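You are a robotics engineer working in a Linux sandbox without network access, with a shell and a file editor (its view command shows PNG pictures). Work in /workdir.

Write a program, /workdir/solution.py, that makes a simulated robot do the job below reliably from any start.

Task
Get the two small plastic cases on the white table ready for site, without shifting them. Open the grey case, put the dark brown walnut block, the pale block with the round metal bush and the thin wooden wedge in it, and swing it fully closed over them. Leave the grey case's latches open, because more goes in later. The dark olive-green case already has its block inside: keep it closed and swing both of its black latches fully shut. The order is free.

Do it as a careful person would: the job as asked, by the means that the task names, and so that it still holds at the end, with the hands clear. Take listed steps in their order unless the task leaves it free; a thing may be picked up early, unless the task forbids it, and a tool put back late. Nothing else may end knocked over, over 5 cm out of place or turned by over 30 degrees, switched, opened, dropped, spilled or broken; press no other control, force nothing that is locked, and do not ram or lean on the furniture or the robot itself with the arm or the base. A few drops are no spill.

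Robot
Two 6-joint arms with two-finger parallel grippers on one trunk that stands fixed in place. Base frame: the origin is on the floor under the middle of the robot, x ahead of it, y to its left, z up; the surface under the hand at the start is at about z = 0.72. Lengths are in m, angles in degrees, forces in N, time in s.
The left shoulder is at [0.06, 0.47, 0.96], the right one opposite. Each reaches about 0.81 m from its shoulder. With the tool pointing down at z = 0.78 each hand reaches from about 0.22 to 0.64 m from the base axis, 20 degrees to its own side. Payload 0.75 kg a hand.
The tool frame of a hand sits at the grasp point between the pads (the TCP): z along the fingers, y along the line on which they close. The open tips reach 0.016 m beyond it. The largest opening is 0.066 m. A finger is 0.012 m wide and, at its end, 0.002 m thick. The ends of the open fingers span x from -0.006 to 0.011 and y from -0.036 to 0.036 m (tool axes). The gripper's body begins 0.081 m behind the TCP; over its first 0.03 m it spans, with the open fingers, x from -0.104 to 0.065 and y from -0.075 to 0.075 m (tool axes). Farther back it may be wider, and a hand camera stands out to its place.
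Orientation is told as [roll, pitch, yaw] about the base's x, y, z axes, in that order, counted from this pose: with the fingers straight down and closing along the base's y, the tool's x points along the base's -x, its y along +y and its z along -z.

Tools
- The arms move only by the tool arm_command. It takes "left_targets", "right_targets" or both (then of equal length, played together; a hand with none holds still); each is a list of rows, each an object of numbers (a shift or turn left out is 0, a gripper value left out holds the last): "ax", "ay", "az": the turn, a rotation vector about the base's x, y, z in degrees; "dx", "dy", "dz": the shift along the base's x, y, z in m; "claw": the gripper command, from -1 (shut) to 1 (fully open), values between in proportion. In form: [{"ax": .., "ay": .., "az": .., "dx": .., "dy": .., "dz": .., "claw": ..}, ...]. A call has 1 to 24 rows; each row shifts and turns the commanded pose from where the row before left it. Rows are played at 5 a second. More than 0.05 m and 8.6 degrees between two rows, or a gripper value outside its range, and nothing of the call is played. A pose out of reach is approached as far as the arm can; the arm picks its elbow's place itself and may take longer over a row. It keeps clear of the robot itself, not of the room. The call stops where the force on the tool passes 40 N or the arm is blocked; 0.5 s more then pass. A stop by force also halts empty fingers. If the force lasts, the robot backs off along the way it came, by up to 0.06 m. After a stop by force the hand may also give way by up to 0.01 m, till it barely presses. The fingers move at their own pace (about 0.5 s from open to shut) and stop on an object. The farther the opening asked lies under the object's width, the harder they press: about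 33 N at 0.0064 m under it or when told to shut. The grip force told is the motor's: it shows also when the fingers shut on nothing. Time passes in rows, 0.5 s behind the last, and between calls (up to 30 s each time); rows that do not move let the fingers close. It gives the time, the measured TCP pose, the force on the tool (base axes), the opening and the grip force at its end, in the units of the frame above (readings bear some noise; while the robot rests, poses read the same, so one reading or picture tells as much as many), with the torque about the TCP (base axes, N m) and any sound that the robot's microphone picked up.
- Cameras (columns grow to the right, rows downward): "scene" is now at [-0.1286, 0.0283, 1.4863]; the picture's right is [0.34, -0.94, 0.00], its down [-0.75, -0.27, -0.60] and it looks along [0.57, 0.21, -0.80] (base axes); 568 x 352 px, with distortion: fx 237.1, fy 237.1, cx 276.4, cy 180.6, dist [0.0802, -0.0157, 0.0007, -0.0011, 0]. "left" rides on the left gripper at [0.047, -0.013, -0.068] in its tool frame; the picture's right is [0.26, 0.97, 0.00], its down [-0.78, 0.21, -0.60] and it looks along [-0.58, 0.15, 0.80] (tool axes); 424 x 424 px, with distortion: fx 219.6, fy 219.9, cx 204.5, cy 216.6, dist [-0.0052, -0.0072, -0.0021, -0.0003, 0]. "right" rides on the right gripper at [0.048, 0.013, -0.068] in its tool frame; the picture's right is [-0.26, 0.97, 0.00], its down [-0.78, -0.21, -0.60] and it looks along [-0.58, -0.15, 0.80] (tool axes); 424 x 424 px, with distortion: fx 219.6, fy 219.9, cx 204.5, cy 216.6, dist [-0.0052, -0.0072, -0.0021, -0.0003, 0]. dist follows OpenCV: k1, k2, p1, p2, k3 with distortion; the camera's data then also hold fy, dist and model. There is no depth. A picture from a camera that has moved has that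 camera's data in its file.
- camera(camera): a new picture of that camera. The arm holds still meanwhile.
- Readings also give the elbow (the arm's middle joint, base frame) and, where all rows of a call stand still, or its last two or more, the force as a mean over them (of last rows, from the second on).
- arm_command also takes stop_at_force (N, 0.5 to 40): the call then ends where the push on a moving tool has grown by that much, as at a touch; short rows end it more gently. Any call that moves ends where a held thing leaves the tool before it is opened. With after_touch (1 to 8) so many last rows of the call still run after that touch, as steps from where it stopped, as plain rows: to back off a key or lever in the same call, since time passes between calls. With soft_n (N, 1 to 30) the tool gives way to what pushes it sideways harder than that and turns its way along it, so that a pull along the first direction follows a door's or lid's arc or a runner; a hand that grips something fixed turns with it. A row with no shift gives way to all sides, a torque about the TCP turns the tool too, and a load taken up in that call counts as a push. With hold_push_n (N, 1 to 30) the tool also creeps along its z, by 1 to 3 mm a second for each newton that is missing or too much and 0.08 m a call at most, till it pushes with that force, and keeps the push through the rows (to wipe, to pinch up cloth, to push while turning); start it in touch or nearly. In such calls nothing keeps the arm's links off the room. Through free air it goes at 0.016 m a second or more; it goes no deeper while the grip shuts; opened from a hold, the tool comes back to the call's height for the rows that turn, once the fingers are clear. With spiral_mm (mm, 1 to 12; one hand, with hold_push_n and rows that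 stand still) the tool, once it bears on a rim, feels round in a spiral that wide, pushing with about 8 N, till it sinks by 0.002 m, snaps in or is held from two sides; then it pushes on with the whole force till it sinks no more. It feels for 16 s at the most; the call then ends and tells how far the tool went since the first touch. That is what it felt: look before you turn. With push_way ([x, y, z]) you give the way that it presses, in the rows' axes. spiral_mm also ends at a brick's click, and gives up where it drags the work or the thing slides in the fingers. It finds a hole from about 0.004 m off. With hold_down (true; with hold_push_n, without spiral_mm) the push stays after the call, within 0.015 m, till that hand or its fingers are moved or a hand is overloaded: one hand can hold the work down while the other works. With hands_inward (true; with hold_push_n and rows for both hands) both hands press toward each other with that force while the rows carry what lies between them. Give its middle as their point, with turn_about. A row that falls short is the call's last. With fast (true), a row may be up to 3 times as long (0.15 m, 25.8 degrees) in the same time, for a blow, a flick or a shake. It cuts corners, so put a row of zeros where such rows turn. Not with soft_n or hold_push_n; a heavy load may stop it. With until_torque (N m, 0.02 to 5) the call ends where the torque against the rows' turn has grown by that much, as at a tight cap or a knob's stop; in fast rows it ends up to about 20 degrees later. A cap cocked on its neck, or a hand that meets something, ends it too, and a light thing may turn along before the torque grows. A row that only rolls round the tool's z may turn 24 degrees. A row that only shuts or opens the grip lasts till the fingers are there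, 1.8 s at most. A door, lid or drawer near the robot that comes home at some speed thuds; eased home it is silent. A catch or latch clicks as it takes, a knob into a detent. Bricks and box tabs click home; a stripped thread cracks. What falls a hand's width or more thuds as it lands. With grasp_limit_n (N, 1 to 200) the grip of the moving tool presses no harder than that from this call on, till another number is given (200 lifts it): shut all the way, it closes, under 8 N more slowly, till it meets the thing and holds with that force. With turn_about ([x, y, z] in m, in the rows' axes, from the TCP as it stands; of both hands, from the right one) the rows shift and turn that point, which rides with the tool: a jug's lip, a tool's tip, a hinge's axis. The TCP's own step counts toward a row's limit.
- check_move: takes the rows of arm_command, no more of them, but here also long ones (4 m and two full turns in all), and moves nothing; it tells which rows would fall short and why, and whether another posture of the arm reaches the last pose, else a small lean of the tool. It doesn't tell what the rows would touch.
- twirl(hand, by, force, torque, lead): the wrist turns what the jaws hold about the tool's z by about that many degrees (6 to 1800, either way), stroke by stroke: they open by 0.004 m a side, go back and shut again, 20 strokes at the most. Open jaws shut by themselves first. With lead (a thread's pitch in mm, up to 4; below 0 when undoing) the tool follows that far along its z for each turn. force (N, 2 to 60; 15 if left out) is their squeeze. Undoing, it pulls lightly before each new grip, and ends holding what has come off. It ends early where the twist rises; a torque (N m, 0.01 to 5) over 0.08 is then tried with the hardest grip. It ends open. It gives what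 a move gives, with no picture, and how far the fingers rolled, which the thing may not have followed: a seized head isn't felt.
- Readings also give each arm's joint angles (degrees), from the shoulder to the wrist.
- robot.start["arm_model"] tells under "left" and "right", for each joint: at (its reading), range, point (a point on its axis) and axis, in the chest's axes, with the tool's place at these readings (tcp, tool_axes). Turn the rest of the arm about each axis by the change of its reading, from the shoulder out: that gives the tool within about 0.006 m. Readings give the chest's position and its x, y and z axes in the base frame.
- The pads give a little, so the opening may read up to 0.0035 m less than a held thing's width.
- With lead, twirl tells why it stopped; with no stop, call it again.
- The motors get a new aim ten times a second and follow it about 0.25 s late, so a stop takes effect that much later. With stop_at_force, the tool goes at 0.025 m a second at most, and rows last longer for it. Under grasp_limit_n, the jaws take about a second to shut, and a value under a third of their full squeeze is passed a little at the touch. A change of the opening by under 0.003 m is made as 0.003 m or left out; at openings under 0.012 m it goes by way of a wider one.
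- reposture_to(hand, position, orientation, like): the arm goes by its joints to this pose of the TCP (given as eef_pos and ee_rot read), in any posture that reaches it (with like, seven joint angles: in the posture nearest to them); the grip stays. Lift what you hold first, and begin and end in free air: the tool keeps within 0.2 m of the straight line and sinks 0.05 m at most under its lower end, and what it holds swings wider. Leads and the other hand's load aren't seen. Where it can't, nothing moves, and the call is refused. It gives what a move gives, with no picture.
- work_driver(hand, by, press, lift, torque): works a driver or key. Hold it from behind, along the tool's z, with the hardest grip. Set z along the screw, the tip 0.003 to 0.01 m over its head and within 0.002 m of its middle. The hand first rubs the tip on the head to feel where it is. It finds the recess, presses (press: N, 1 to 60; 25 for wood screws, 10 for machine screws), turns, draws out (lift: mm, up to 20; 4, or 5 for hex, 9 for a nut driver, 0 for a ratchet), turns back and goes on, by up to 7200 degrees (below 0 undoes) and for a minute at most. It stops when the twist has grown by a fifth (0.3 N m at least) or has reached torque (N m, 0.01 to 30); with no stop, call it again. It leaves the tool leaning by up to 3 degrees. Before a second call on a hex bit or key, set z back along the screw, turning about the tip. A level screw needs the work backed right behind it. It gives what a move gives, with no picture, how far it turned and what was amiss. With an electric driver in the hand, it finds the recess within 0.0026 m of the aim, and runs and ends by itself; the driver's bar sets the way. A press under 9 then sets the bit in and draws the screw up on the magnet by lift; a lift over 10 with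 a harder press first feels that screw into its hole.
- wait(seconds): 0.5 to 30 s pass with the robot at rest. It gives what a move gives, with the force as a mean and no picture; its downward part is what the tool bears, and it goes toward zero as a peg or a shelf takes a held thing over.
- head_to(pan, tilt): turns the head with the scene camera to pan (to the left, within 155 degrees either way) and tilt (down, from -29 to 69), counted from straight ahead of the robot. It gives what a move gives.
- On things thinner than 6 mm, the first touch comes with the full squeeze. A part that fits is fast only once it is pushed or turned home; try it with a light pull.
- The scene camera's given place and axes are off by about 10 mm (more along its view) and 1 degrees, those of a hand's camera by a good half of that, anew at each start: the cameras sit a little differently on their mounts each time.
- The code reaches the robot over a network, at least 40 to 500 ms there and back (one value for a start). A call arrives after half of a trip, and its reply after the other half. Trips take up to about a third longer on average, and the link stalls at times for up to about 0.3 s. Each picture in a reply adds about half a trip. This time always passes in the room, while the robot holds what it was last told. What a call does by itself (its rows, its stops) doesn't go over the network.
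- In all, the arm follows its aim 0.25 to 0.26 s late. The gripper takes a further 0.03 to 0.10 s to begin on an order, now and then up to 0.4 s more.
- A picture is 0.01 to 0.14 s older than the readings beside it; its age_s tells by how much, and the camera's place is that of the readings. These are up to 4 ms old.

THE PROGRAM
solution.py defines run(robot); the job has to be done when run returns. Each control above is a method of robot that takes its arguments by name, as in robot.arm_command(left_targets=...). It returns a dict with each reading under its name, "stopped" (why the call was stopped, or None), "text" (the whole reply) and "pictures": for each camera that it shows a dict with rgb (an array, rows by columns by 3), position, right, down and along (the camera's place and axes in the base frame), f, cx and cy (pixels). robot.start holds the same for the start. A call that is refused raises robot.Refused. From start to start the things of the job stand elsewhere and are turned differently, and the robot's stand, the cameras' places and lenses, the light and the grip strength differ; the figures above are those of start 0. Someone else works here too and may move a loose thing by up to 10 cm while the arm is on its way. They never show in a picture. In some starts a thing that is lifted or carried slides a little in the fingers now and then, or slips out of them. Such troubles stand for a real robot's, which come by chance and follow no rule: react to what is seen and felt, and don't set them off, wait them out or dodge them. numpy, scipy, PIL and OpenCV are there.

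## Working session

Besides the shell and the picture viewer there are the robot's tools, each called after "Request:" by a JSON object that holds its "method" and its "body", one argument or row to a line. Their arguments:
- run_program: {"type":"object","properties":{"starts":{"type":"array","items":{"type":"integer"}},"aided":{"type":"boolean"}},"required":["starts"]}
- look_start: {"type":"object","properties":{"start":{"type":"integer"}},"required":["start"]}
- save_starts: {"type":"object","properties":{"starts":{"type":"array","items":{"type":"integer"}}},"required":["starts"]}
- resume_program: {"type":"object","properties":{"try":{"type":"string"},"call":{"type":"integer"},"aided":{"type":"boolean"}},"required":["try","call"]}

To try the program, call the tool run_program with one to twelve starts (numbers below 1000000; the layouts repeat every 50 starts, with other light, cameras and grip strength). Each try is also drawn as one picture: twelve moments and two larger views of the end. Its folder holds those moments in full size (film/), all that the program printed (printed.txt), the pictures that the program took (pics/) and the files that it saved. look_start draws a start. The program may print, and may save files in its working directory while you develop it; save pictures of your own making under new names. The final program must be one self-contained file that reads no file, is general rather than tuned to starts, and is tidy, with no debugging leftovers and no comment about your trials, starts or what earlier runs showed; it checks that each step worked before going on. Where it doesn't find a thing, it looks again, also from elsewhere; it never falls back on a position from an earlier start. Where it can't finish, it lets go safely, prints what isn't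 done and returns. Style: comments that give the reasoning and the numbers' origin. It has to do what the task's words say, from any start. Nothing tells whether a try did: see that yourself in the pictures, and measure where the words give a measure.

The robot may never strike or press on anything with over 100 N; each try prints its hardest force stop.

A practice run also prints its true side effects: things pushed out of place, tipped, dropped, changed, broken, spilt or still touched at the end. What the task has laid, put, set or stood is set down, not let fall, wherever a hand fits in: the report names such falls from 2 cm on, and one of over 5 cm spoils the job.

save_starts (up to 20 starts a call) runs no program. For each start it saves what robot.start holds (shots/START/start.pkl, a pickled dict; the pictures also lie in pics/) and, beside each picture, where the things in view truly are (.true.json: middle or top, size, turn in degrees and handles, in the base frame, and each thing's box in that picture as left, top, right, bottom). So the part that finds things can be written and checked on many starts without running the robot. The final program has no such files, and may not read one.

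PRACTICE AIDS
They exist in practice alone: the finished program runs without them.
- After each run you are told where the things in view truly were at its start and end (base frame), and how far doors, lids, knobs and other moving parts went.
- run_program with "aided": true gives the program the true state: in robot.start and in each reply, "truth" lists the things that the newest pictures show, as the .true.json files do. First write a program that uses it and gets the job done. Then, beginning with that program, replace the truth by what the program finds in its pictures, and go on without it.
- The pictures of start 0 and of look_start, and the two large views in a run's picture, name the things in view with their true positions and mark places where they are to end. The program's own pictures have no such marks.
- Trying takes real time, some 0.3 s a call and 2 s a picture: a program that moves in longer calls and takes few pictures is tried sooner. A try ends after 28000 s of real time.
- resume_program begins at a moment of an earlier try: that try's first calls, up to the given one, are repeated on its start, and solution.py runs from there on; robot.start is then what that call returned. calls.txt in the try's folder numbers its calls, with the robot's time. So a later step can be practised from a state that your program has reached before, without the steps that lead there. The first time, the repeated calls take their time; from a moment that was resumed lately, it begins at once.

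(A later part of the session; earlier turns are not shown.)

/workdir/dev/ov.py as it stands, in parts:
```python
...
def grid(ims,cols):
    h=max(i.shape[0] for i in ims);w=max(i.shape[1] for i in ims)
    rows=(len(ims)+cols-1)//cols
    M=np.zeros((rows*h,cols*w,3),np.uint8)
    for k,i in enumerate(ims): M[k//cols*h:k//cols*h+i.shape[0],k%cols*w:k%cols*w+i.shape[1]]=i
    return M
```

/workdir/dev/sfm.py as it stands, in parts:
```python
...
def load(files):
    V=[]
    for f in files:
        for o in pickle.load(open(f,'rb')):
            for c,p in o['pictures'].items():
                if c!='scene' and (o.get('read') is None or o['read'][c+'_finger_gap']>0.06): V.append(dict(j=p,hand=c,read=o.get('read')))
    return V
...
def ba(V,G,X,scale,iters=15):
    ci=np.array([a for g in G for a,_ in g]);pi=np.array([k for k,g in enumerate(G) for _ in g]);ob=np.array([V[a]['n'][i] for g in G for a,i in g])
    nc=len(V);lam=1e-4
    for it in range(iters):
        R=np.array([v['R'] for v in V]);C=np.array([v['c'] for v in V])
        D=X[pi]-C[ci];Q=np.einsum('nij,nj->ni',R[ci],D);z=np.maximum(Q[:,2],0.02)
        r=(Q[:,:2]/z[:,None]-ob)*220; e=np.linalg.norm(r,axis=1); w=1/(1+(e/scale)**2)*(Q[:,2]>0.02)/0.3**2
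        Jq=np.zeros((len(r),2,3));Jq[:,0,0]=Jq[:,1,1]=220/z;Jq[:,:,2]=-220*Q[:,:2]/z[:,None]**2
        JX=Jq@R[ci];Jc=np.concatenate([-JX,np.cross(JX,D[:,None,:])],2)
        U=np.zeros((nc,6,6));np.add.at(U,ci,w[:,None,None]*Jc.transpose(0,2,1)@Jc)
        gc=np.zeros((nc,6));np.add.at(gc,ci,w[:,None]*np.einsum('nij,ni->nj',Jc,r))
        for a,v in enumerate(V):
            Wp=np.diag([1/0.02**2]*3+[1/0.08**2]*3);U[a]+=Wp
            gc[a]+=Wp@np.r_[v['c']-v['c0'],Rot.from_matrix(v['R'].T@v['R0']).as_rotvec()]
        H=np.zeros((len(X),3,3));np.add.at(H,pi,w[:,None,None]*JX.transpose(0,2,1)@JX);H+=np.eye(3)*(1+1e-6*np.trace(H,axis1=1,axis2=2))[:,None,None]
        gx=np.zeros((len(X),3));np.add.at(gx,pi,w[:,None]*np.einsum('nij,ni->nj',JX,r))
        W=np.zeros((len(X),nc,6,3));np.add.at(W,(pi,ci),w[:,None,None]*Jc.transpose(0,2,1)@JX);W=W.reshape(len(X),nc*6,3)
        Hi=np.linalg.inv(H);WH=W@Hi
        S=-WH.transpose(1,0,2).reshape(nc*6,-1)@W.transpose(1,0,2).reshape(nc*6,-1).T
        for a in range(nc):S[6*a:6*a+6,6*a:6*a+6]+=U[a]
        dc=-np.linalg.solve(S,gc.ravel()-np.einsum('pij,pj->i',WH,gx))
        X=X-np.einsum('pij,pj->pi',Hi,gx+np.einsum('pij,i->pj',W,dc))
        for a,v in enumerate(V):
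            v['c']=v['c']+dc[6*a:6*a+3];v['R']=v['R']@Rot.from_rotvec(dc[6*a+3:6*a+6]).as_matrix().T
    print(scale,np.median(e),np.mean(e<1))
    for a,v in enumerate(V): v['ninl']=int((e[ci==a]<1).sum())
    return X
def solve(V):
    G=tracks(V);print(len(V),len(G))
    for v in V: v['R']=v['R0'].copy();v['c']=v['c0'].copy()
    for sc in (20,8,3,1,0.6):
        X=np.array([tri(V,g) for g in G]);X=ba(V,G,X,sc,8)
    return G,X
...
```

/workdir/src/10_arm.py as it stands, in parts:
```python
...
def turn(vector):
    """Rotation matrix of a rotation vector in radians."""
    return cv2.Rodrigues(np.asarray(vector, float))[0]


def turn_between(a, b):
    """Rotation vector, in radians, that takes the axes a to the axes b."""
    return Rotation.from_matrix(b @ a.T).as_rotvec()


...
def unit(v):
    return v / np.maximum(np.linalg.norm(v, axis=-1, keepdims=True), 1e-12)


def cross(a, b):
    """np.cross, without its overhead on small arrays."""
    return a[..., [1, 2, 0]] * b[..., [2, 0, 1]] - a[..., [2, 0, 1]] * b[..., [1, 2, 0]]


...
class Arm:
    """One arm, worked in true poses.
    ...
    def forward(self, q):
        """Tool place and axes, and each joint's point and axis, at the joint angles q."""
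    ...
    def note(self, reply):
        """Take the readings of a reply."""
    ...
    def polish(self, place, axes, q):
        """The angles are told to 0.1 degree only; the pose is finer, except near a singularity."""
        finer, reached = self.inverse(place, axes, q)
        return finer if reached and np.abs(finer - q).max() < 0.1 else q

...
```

```bash
cd /workdir; cat > src/20_view.py <<'E'


# ---------------------------------------------------------------- pictures

def camera_pose(picture):
    """Place of a picture's camera and its axes (columns: right, down, along), as told."""
    axes = np.array([picture["right"], picture["down"], picture["along"]]).T
    return np.array(picture["position"], float), Rotation.from_matrix(axes).as_matrix()


class View:
    """A picture of a hand's camera together with the pose that it was taken from."""

    def __init__(self, arm, picture):
        self.arm, self.gap = arm, arm.gap
        self.rgb = np.ascontiguousarray(picture["rgb"], np.uint8)
        self.height, self.width = self.rgb.shape[:2]
        self.focal = np.array([picture["f"], picture.get("fy", picture["f"])])
        self.centre = np.array([picture["cx"], picture["cy"]])
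        self.dist = np.array(picture.get("dist", np.zeros(5)), float)
        # The told camera pose is fresher than the last move's readings, so take the joints from it.
        place, axes = camera_pose(picture)
        tool = axes @ arm.nominal_mount[1].T
        self.q = arm.polish(place - tool @ arm.nominal_mount[0], tool, arm.q)
        self.locate()
        # The square root evens out the contrast between black plastic and the white table.
        self.image = cv2.GaussianBlur(np.sqrt(self.rgb.astype(np.float32) / 255), (0, 0), 0.7)

    def locate(self):
        """Work out the camera's true pose from the arm's present calibration."""
        self.tcp, self.tool, self.joint_points, self.joint_axes = self.arm.forward(self.q + self.arm.offsets)
        self.place = self.tcp + self.tool @ self.arm.mount[0]
        self.axes = self.tool @ self.arm.mount[1]

    def pixels(self, local):
        """Pixels of points in the camera's frame; far outside the picture for points behind it."""
        z = np.maximum(local[..., 2], 1e-4)
        x, y = np.clip(local[..., 0] / z, -1.8, 1.8), np.clip(local[..., 1] / z, -1.8, 1.8)
        k1, k2, p1, p2, k3 = self.dist
        rr = x * x + y * y
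        radial = 1 + rr * (k1 + rr * (k2 + rr * k3))
        bent = np.stack([x * radial + 2 * p1 * x * y + p2 * (rr + 2 * x * x),
                         y * radial + 2 * p2 * x * y + p1 * (rr + 2 * y * y)], -1)
        return bent * self.focal + self.centre

    def project(self, points):
        return self.pixels((points - self.place) @ self.axes)

    def local_rays(self, pixels):
        """Directions (z = 1) of pixels in the camera's frame."""
        matrix = np.array([[self.focal[0], 0, self.centre[0]], [0, self.focal[1], self.centre[1]], [0, 0, 1]])
        flat = cv2.undistortPoints(np.asarray(pixels, float).reshape(-1, 1, 2), matrix, self.dist)
        return np.c_[flat.reshape(-1, 2), np.ones(len(flat))]

    def on_level(self, pixels, z):
        """Where the pixels' rays meet the height z."""
        rays = self.local_rays(pixels) @ self.axes.T
        return self.place + rays * ((z - self.place[2]) / np.minimum(rays[:, 2], -1e-3))[:, None]

    def inside(self, pixels, border=3):
        return ((pixels[..., 0] > border) & (pixels[..., 0] < self.width - 1 - border)
                & (pixels[..., 1] > border) & (pixels[..., 1] < self.height - 1 - border))


def sample(image, pixels):
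    """Bilinear values of an image at an array of pixels of any shape."""
    flat = np.asarray(pixels, np.float32).reshape(-1, 2)
    count = len(flat)
    flat = np.pad(flat, ((0, 512 - count % 512), (0, 0))).reshape(-1, 512, 2)   # remap wants a 2D map
    values = cv2.remap(image, flat, None, cv2.INTER_LINEAR, borderMode=cv2.BORDER_REPLICATE)
    return values.reshape(-1, *image.shape[2:])[:count].reshape(*pixels.shape[:-1], *image.shape[2:])
E
cat > src/40_calib.py <<'E'


# ---------------------------------------------------------------- calibration

def feature_tracks(views):
    """Spots that show in three or more views, each as a list of (view's index, ray)."""
    sift = cv2.SIFT_create(contrastThreshold=0.008, enable_precise_upscale=True)
    rays, looks = [], []
    for view in views:
        grey = (255 * np.sqrt(cv2.cvtColor(view.rgb, cv2.COLOR_RGB2GRAY) / 255)).astype(np.uint8)
        clear = cv2.erode(view.clear.astype(np.uint8), np.ones((9, 9), np.uint8))
        spots, look = sift.detectAndCompute(grey, clear)
        if len(spots) < 2:
            rays.append(np.zeros((0, 3)))
            looks.append(None)
            continue
        rays.append(view.local_rays([s.pt for s in spots]))
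        looks.append(np.sqrt(look / look.sum(1, keepdims=True)))
    parent = {}

    def root(key):
        while parent.setdefault(key, key) != key:
            key = parent[key]
        return key

    matcher = cv2.BFMatcher()
    for a, b in itertools.combinations([k for k, look in enumerate(looks) if look is not None], 2):
        pairs = np.array([(m.queryIdx, m.trainIdx) for m, n in matcher.knnMatch(looks[a], looks[b], k=2)
                          if m.distance < 0.78 * n.distance])
        if len(pairs) < 12:
            continue
        _, fits = cv2.findEssentialMat(rays[a][pairs[:, 0], :2], rays[b][pairs[:, 1], :2], np.eye(3),
                                       cv2.RANSAC, 0.999, 1.0 / views[a].focal[0])
        if fits is not None and fits.sum() >= 12:
            for i, j in pairs[fits.ravel() > 0]:
                parent[root((a, i))] = root((b, j))
    groups = {}
    for key in list(parent):
        groups.setdefault(root(key), []).append(key)
    return [[(k, rays[k][i]) for k, i in group] for group in groups.values()
            if len(group) >= 3 and len({k for k, _ in group}) == len(group)]


def adjust_bundle(arms, views, mount_weights):
    """Fit each arm's joint offsets and camera mount so that the tracked spots' rays meet.

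    The mounts start from what the fingers told, and mount_weights says how firmly. Each view also
    gets a little play of its own, for the readings' rounding. Returns the share of rays that fit
    within a pixel and, for each arm, how far (m) a fingertip may still be off.
    """
    tracks = feature_tracks(views)
    if len(tracks) < 30:
        return 0.0, [1.0] * len(arms)
    which = np.array([k for track in tracks for k, _ in track])
    spot = np.array([n for n, track in enumerate(tracks) for _ in track])
    seen = np.array([ray for track in tracks for _, ray in track])
    count, shared, focal = len(views), 12 * len(arms), views[0].focal[0]
    first_mounts = [arm.mount for arm in arms]
    prior = np.zeros((shared + 6 * count,) * 2)
    for n, weight in enumerate(mount_weights):
        prior[12 * n:12 * n + 6, 12 * n:12 * n + 6] = np.diag(1 / np.radians([1.2, 1.2, 1.2, 3, 3, 3]) ** 2)
        prior[12 * n + 6:12 * n + 12, 12 * n + 6:12 * n + 12] = weight
    prior[shared:, shared:] = np.diag(np.tile([0.0003 ** -2] * 3 + [0.0007 ** -2] * 3, count))
    state = np.zeros(len(prior))

    def cameras():
        for n, arm in enumerate(arms):
            own = state[12 * n:12 * n + 12]
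            arm.offsets = own[:6].copy()
            arm.mount = (first_mounts[n][0] + own[6:9], turn(own[9:]) @ first_mounts[n][1])
        effect = np.c_[np.zeros((6 * count, shared)), np.eye(6 * count)]
        for k, view in enumerate(views):
            view.locate()
            block = effect[6 * k:6 * k + 6, 12 * arms.index(view.arm):]
            block[:3, :6] = cross(view.joint_axes, view.place - view.joint_points).T
            block[3:, :6] = view.joint_axes.T
            block[:3, 6:9] = block[3:, 9:12] = view.tool
        play = state[shared:].reshape(-1, 6)
        return (np.array([v.place + p[:3] for v, p in zip(views, play)])[which],
                np.array([turn(p[3:]) @ v.axes for v, p in zip(views, play)])[which], effect)

    def total(index, values, length):
        out = np.zeros((length,) + values.shape[1:])
        np.add.at(out, index, values)
        return out

    for tolerance in (20, 8, 3, 1, 0.6):        # pixels; it narrows as the fit closes in
        places, axes, _ = cameras()
        ways = unit(np.einsum("nij,nj->ni", axes, seen))
        across = np.eye(3) - ways[:, :, None] * ways[:, None, :]
        points = np.linalg.solve(total(spot, across, len(tracks)) + 1e-9 * np.eye(3),
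                                 total(spot, across @ places[:, :, None], len(tracks)))[:, :, 0]
        for _ in range(5):
            places, axes, effect = cameras()
            reach = points[spot] - places
            local = np.einsum("ni,nij->nj", reach, axes)
            depth = np.maximum(local[:, 2], 0.05)
            miss = (local[:, :2] / depth[:, None] - seen[:, :2]) * focal
            size = np.linalg.norm(miss, axis=1)
            weight = (local[:, 2] > 0.05) / (1 + (size / tolerance) ** 2) / 0.4 ** 2
            lens = np.concatenate([np.broadcast_to(np.eye(2), (len(miss), 2, 2)),
                                   -local[:, :2, None] / depth[:, None, None]], 2) * (focal / depth)[:, None, None]
            by_point = lens @ axes.transpose(0, 2, 1)
            by_camera = np.concatenate([-by_point, cross(by_point, reach[:, None, :])], 2)
            point_t, camera_t = (weight[:, None, None] * j.transpose(0, 2, 1) for j in (by_point, by_camera))
            # The spots are taken out of the normal equations (Schur complement).
            own = total(spot, point_t @ by_point, len(tracks))
            own = np.linalg.inv(own + np.eye(3) * (1 + 1e-6 * np.trace(own, axis1=1, axis2=2))[:, None, None])
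            pull = total(spot, point_t @ miss[:, :, None], len(tracks))
            link = total(spot * count + which, camera_t @ by_point, len(tracks) * count).reshape(-1, 6 * count, 3)
            normal = -np.einsum("pij,pkj->ik", link @ own, link, optimize=True)
            for k, block in enumerate(total(which, camera_t @ by_camera, count)):
                normal[6 * k:6 * k + 6, 6 * k:6 * k + 6] += block
            slope = total(which, camera_t @ miss[:, :, None], count).ravel() - (link @ own @ pull).sum(0).ravel()
            normal = effect.T @ normal @ effect + prior
            step = -np.linalg.solve(normal, effect.T @ slope + prior @ state)
            state += step
            points -= (own @ (pull + link.transpose(0, 2, 1) @ (effect @ step)[:, None]))[:, :, 0]
    cameras()
    spread, doubts = np.linalg.inv(normal), []
    for n, arm in enumerate(arms):
        view = next(v for v in views if v.arm is arm)
        lever = cross(view.joint_axes, view.tcp - view.joint_points).T
        doubts.append(float(np.sqrt(np.trace(lever @ spread[12 * n:12 * n + 6, 12 * n:12 * n + 6] @ lever.T))))
    return float(np.mean(size < 1)), doubts
E
cat > dev/lib.py <<'E'
import glob,pickle,json,sys,time,os
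sys.path.insert(0,'/workdir/dev')
for f in sorted(glob.glob('/workdir/src/*.py')): exec(compile(open(f).read(),f,'exec'))
from ov import grid
np.set_printoptions(suppress=True,linewidth=180)
class Fake:
    def __init__(s,start): s.start=start
def load6(s,run='006'):
    start,log=pickle.load(open(f'/workdir/runs/{run}_start{s}/log.pkl','rb'))
    r=Fake(start);arms={h:Arm(r,h) for h in('left','right')}
    V=[View(arms[h],start['pictures'][h]) for h in arms]
    for h,o,p in log:
        if h=='scene': continue
        arms[h].note(o);V.append(View(arms[h],p))
    return start,list(arms.values()),V
def truth(s):
    T={}
    for c in ['scene','left','right']:
        for t in json.load(open(f'/workdir/shots/{s}/pics/000_{c}.true.json'))['things']:
            n=t['name']
            if 'latch' in n: n=('olive ' if t['pivot'][2]>0.78 else 'grey ')+n
            T[n]=t
    return T
S6=[0,2,3,6,7,8,11,22]
E
cat > dev/t6.py <<'E'
from lib import *
out={}
for s in S6:
    start,arms,V=load6(s);t=time.time();comp={}
    for a in arms:
        g=np.percentile([v.rgb.mean(2) for v in V if v.arm is a],80,axis=0)
        m=cv2.morphologyEx((g<70).astype(np.uint8),cv2.MORPH_OPEN,np.ones((3,3)))
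        for v in V:
            if v.arm is a: v.clear=m==0
        comp[a.side]=g
    W=np.diag([.005**-2]*3+[.009**-2]*3)
    r=adjust_bundle(arms,V,[W,W]);print(s,r,round(time.time()-t,1))
    for a in arms:
        print('   ',np.degrees(a.offsets).round(2),((a.mount[0]-a.nominal_mount[0])*1000).round(1),np.degrees(turn_between(a.nominal_mount[1],a.mount[1])).round(2))
        out[s,a.side]=(a.mount,a.nominal_mount,comp[a.side],a.offsets)
pickle.dump(out,open('dev/mounts.pkl','wb'))
cv2.imwrite('dev/m1.png',grid([cv2.cvtColor(o[2].astype(np.uint8),cv2.COLOR_GRAY2BGR) for o in out.values()],4))
E
python3 dev/t6.py
```

```text
0 (0.9494584837545126, [0.0008749787706059274, 0.0008486932831643255]) 9.2
    [-1.11  0.01 -0.36  3.65 -0.66 -1.61] [-0.6 -1.1 -8.6] [-0.11  0.42  0.06]
    [-0.86 -0.08  0.53  1.79 -0.99 -0.73] [-1.2 -0.6  9.6] [ 0.26 -0.15 -0.02]
2 (0.9445591271011501, [0.000809377291957647, 0.0007655509743293695]) 10.2
    [ 0.99 -0.16  0.21 -1.38 -1.52  2.9 ] [-5.3  2.3 -0.8] [-0.28 -0.2  -0.09]
    [-1.34 -0.23  0.07  2.52  0.9  -0.09] [ 6.4 -0.5 -9.8] [ 0.27 -0.21  0.02]
3 (0.9324978012313104, [0.0008342179522550971, 0.000783684549804899]) 13.0
    [ 0.55 -0.04 -0.03 -0.58 -0.58 -0.02] [-0.8  1.8 -0.8] [ 0.15 -0.59 -0.01]
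    [ 0.72  0.03  0.17 -2.99 -0.11 -2.6 ] [ 3.   0.9 -9.7] [-0.47 -0.49 -0.08]
6 (0.9306886561176733, [0.000869459914141795, 0.000784808883115507]) 14.4
    [ 0.47  0.11  0.06 -1.77 -0.09 -1.39] [1.5 3.2 2.6] [-0.37 -0.06  0.01]
    [ 0.68  0.18 -0.1  -0.94 -1.37  0.53] [ 11.9   5.8 -17.1] [ 1.    0.66 -0.01]
7 (0.9172103487064117, [0.0008942216072615288, 0.0007809831635435052]) 13.4
    [ 0.    0.14 -0.24 -1.67 -0.68 -5.05] [1.3 1.  5.1] [-0.09 -0.77  0.14]
    [ 0.82  0.25 -0.31 -1.03 -2.73 -0.42] [ 7.8 -1.  -5.2] [ 0.27 -0.42  0.01]
8 (0.9189115646258503, [0.001055266713818631, 0.0008617401495558642]) 17.2
    [ 0.43  0.53 -0.43 -2.29  1.38 -2.12] [ 5.7 -4.5  0.7] [-0.14  0.5   0.09]
    [ 1.41  0.32  0.45 -3.15 -1.9  -4.58] [ 2.9  2.  -3.1] [ 0.58 -0.14 -0.15]
11 (0.9082500924898261, [0.000931066105678803, 0.000917704079669484]) 11.4
    [-0.89  0.27 -0.19  2.32  0.62  1.08] [10.4 -0.2 -7.4] [ 0.65  0.72 -0.05]
    [-0.19  0.33  0.32  0.6  -0.85  0.1 ] [ 0.1 -2.7 -1. ] [-0.16 -0.39  0.03]
22 (0.9045907079646017, [0.0009308747852026352, 0.0008240509538532211]) 12.9
    [ 0.61 -0.26  0.05 -1.52  0.3   1.8 ] [  4.3  -4.1 -12. ] [-0.08  0.44 -0.03]
    [ 0.33 -0.07 -0.13 -1.14  0.81 -1.51] [-5.8 -4.9  3.4] [-0.05 -0.51 -0.01]
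```

View /workdir/dev/m1.png

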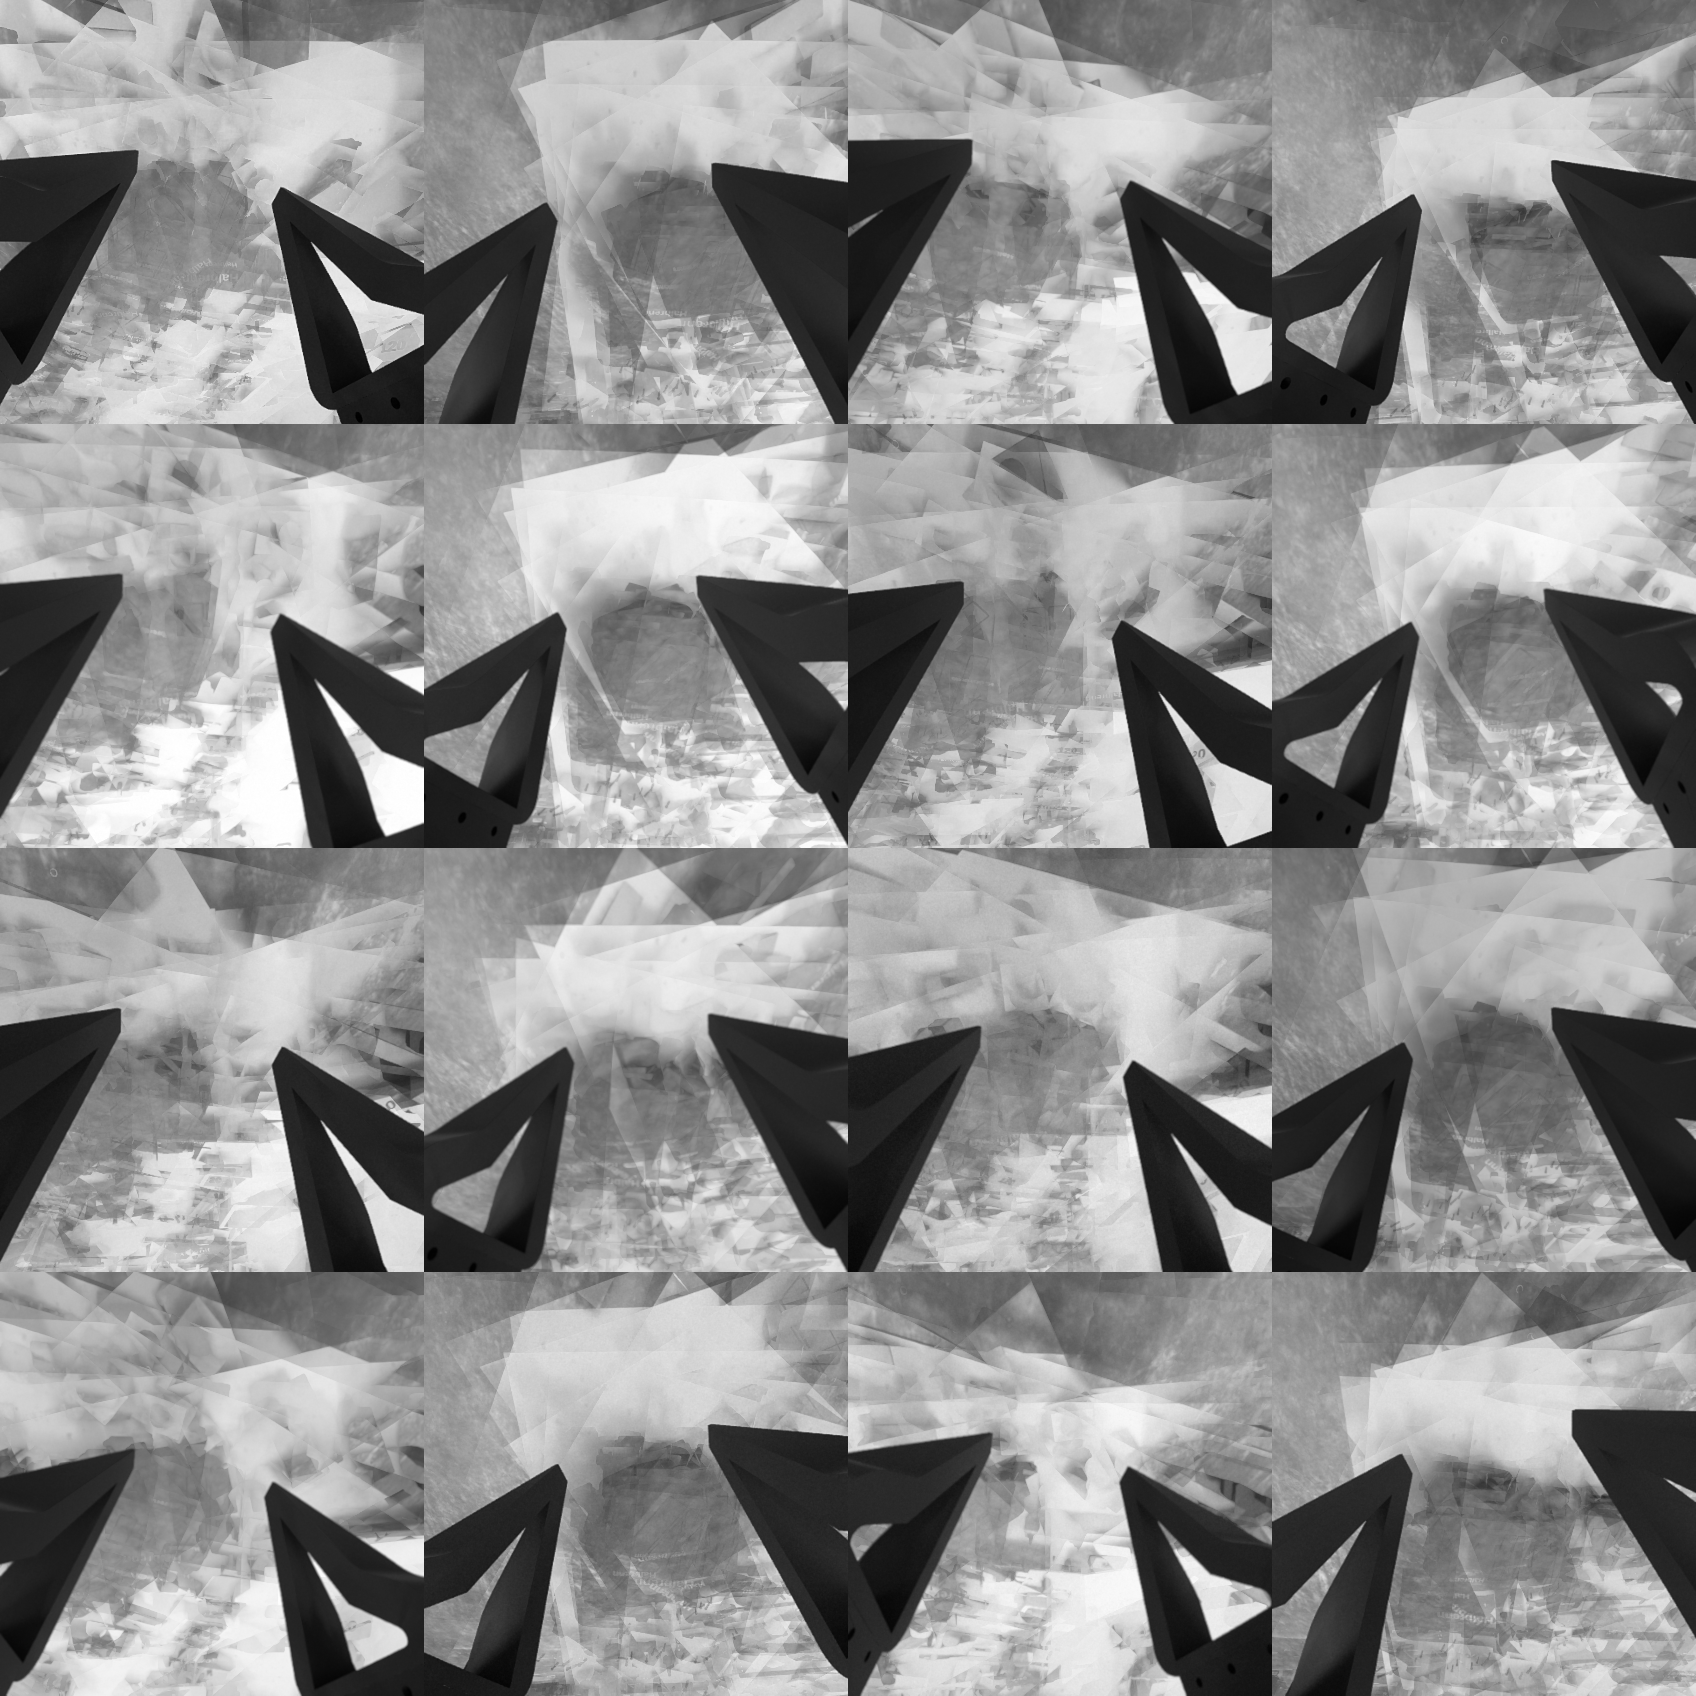

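```bash
cd /workdir; ls; ls src dev runs | head -100; cat src/10_arm.py
```

```text
dev
pics
runs
shots
solution.py
src
start0
dev:
base0.py
collect.py
kin.py
lib.py
log3.pkl
log4.pkl
m1.png
m2.png
mont.py
mounts.pkl
ov.py
sfm.py
sfm0.pkl
summ.py
t1.py
t2.py
t3.py
t4.py
t5.py
t6.py

runs:
003_start0
004_start0
005_start0
005_start3
006_start0
006_start11
006_start2
006_start22
006_start3
006_start6
006_start7
006_start8

src:
10_arm.py
20_view.py
40_calib.py
import itertools

import cv2
import numpy as np
from scipy.spatial.transform import Rotation

UP = np.array([0.0, 0.0, 1.0])
TOOL_DOWN = np.diag([-1.0, 1.0, -1.0])      # the tool's axes at roll = pitch = yaw = 0
FULL_GAP = 0.066


class Trouble(Exception):
    """A step that did not work; the text says what was seen."""


def turn(vector):
    """Rotation matrix of a rotation vector in radians."""
    return cv2.Rodrigues(np.asarray(vector, float))[0]


def turn_between(a, b):
    """Rotation vector, in radians, that takes the axes a to the axes b."""
    return Rotation.from_matrix(b @ a.T).as_rotvec()


def about(axis, degrees):
    return turn(np.eye(3)["xyz".index(axis)] * np.radians(degrees))


def tool_axes(roll=0.0, pitch=0.0, yaw=0.0):
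    return about("z", yaw) @ about("y", pitch) @ about("x", roll) @ TOOL_DOWN


def unit(v):
    return v / np.maximum(np.linalg.norm(v, axis=-1, keepdims=True), 1e-12)


def cross(a, b):
    """np.cross, without its overhead on small arrays."""
    return a[..., [1, 2, 0]] * b[..., [2, 0, 1]] - a[..., [2, 0, 1]] * b[..., [1, 2, 0]]


# ---------------------------------------------------------------- the arms

class Arm:
    """One arm, worked in true poses.

    The motors' readings differ from the true joint angles by fixed offsets, and the hand's
    camera sits off its nominal mount. Both are found by calibrate(); from then on every pose
    that goes in or out of this class is a true one.
    """

    JOINTS = [0, 1, 3, 4, 5, 6]             # the third entry of the readings is no joint

    def __init__(self, robot, side):
        self.robot, self.side = robot, side
        start = robot.start
        model = start["arm_model"][side]
        chest, chest_axes = np.array(start["chest position"]), np.array(start["chest axes"])
        self.at = np.radians(model["at"])[self.JOINTS]
        self.limits = np.radians(model["range"])[self.JOINTS]
        self.points = chest + np.array(model["point"])[self.JOINTS] @ chest_axes
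        self.axes = unit(np.array(model["axis"])[self.JOINTS] @ chest_axes)
        self.tcp = chest + np.array(model["tcp"]) @ chest_axes
        self.tool = Rotation.from_matrix((np.array(model["tool_axes"]) @ chest_axes).T).as_matrix()
        self.offsets = np.zeros(6)
        self.note(start)
        self.command = self.read
        place, axes = camera_pose(start["pictures"][side])
        self.nominal_mount = (self.read[1].T @ (place - self.read[0]), self.read[1].T @ axes)
        self.mount = self.nominal_mount

    def forward(self, q):
        """Tool place and axes, and each joint's point and axis, at the joint angles q."""
        axes, shift, points, ways = np.eye(3), np.zeros(3), [], []
        for point, axis, angle in zip(self.points, self.axes, q - self.at):
            points.append(axes @ point + shift)
            ways.append(axes @ axis)
            axes = axes @ turn(axis * angle)
            shift = points[-1] - axes @ point
        return axes @ self.tcp + shift, axes @ self.tool, np.array(points), np.array(ways)

    def inverse(self, place, axes, q):
        """Joint angles near q for a tool pose (damped Newton steps), and whether they reach it."""
        q = q.copy()
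        for _ in range(40):
            p, r, points, ways = self.forward(q)
            error = np.r_[place - p, 0.2 * turn_between(r, axes)]
            if np.abs(error).max() < 1e-5:
                return q, True
            jacobian = np.r_[cross(ways, p - points).T, 0.2 * ways.T]
            step = np.linalg.solve(jacobian.T @ jacobian + 1e-6 * np.eye(6), jacobian.T @ error)
            q += step * min(1.0, 0.3 / np.abs(step).max())
        return q, False

    def note(self, reply):
        """Take the readings of a reply."""
        self.reply = reply
        self.read = (np.array(reply[self.side + "_eef_pos"]), tool_axes(*reply[self.side + "_ee_rot"]))
        rounded = np.radians(reply[self.side + "_joint angles"])[self.JOINTS]
        self.q = self.polish(*self.read, rounded)
        self.gap = reply[self.side + "_finger_gap"]
        self.force = np.array(reply[self.side + "_wrist_force"])

    def polish(self, place, axes, q):
        """The angles are told to 0.1 degree only; the pose is finer, except near a singularity."""
        finer, reached = self.inverse(place, axes, q)
        return finer if reached and np.abs(finer - q).max() < 0.1 else q

    @property
    def pose(self):
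        return self.forward(self.q + self.offsets)[:2]
```

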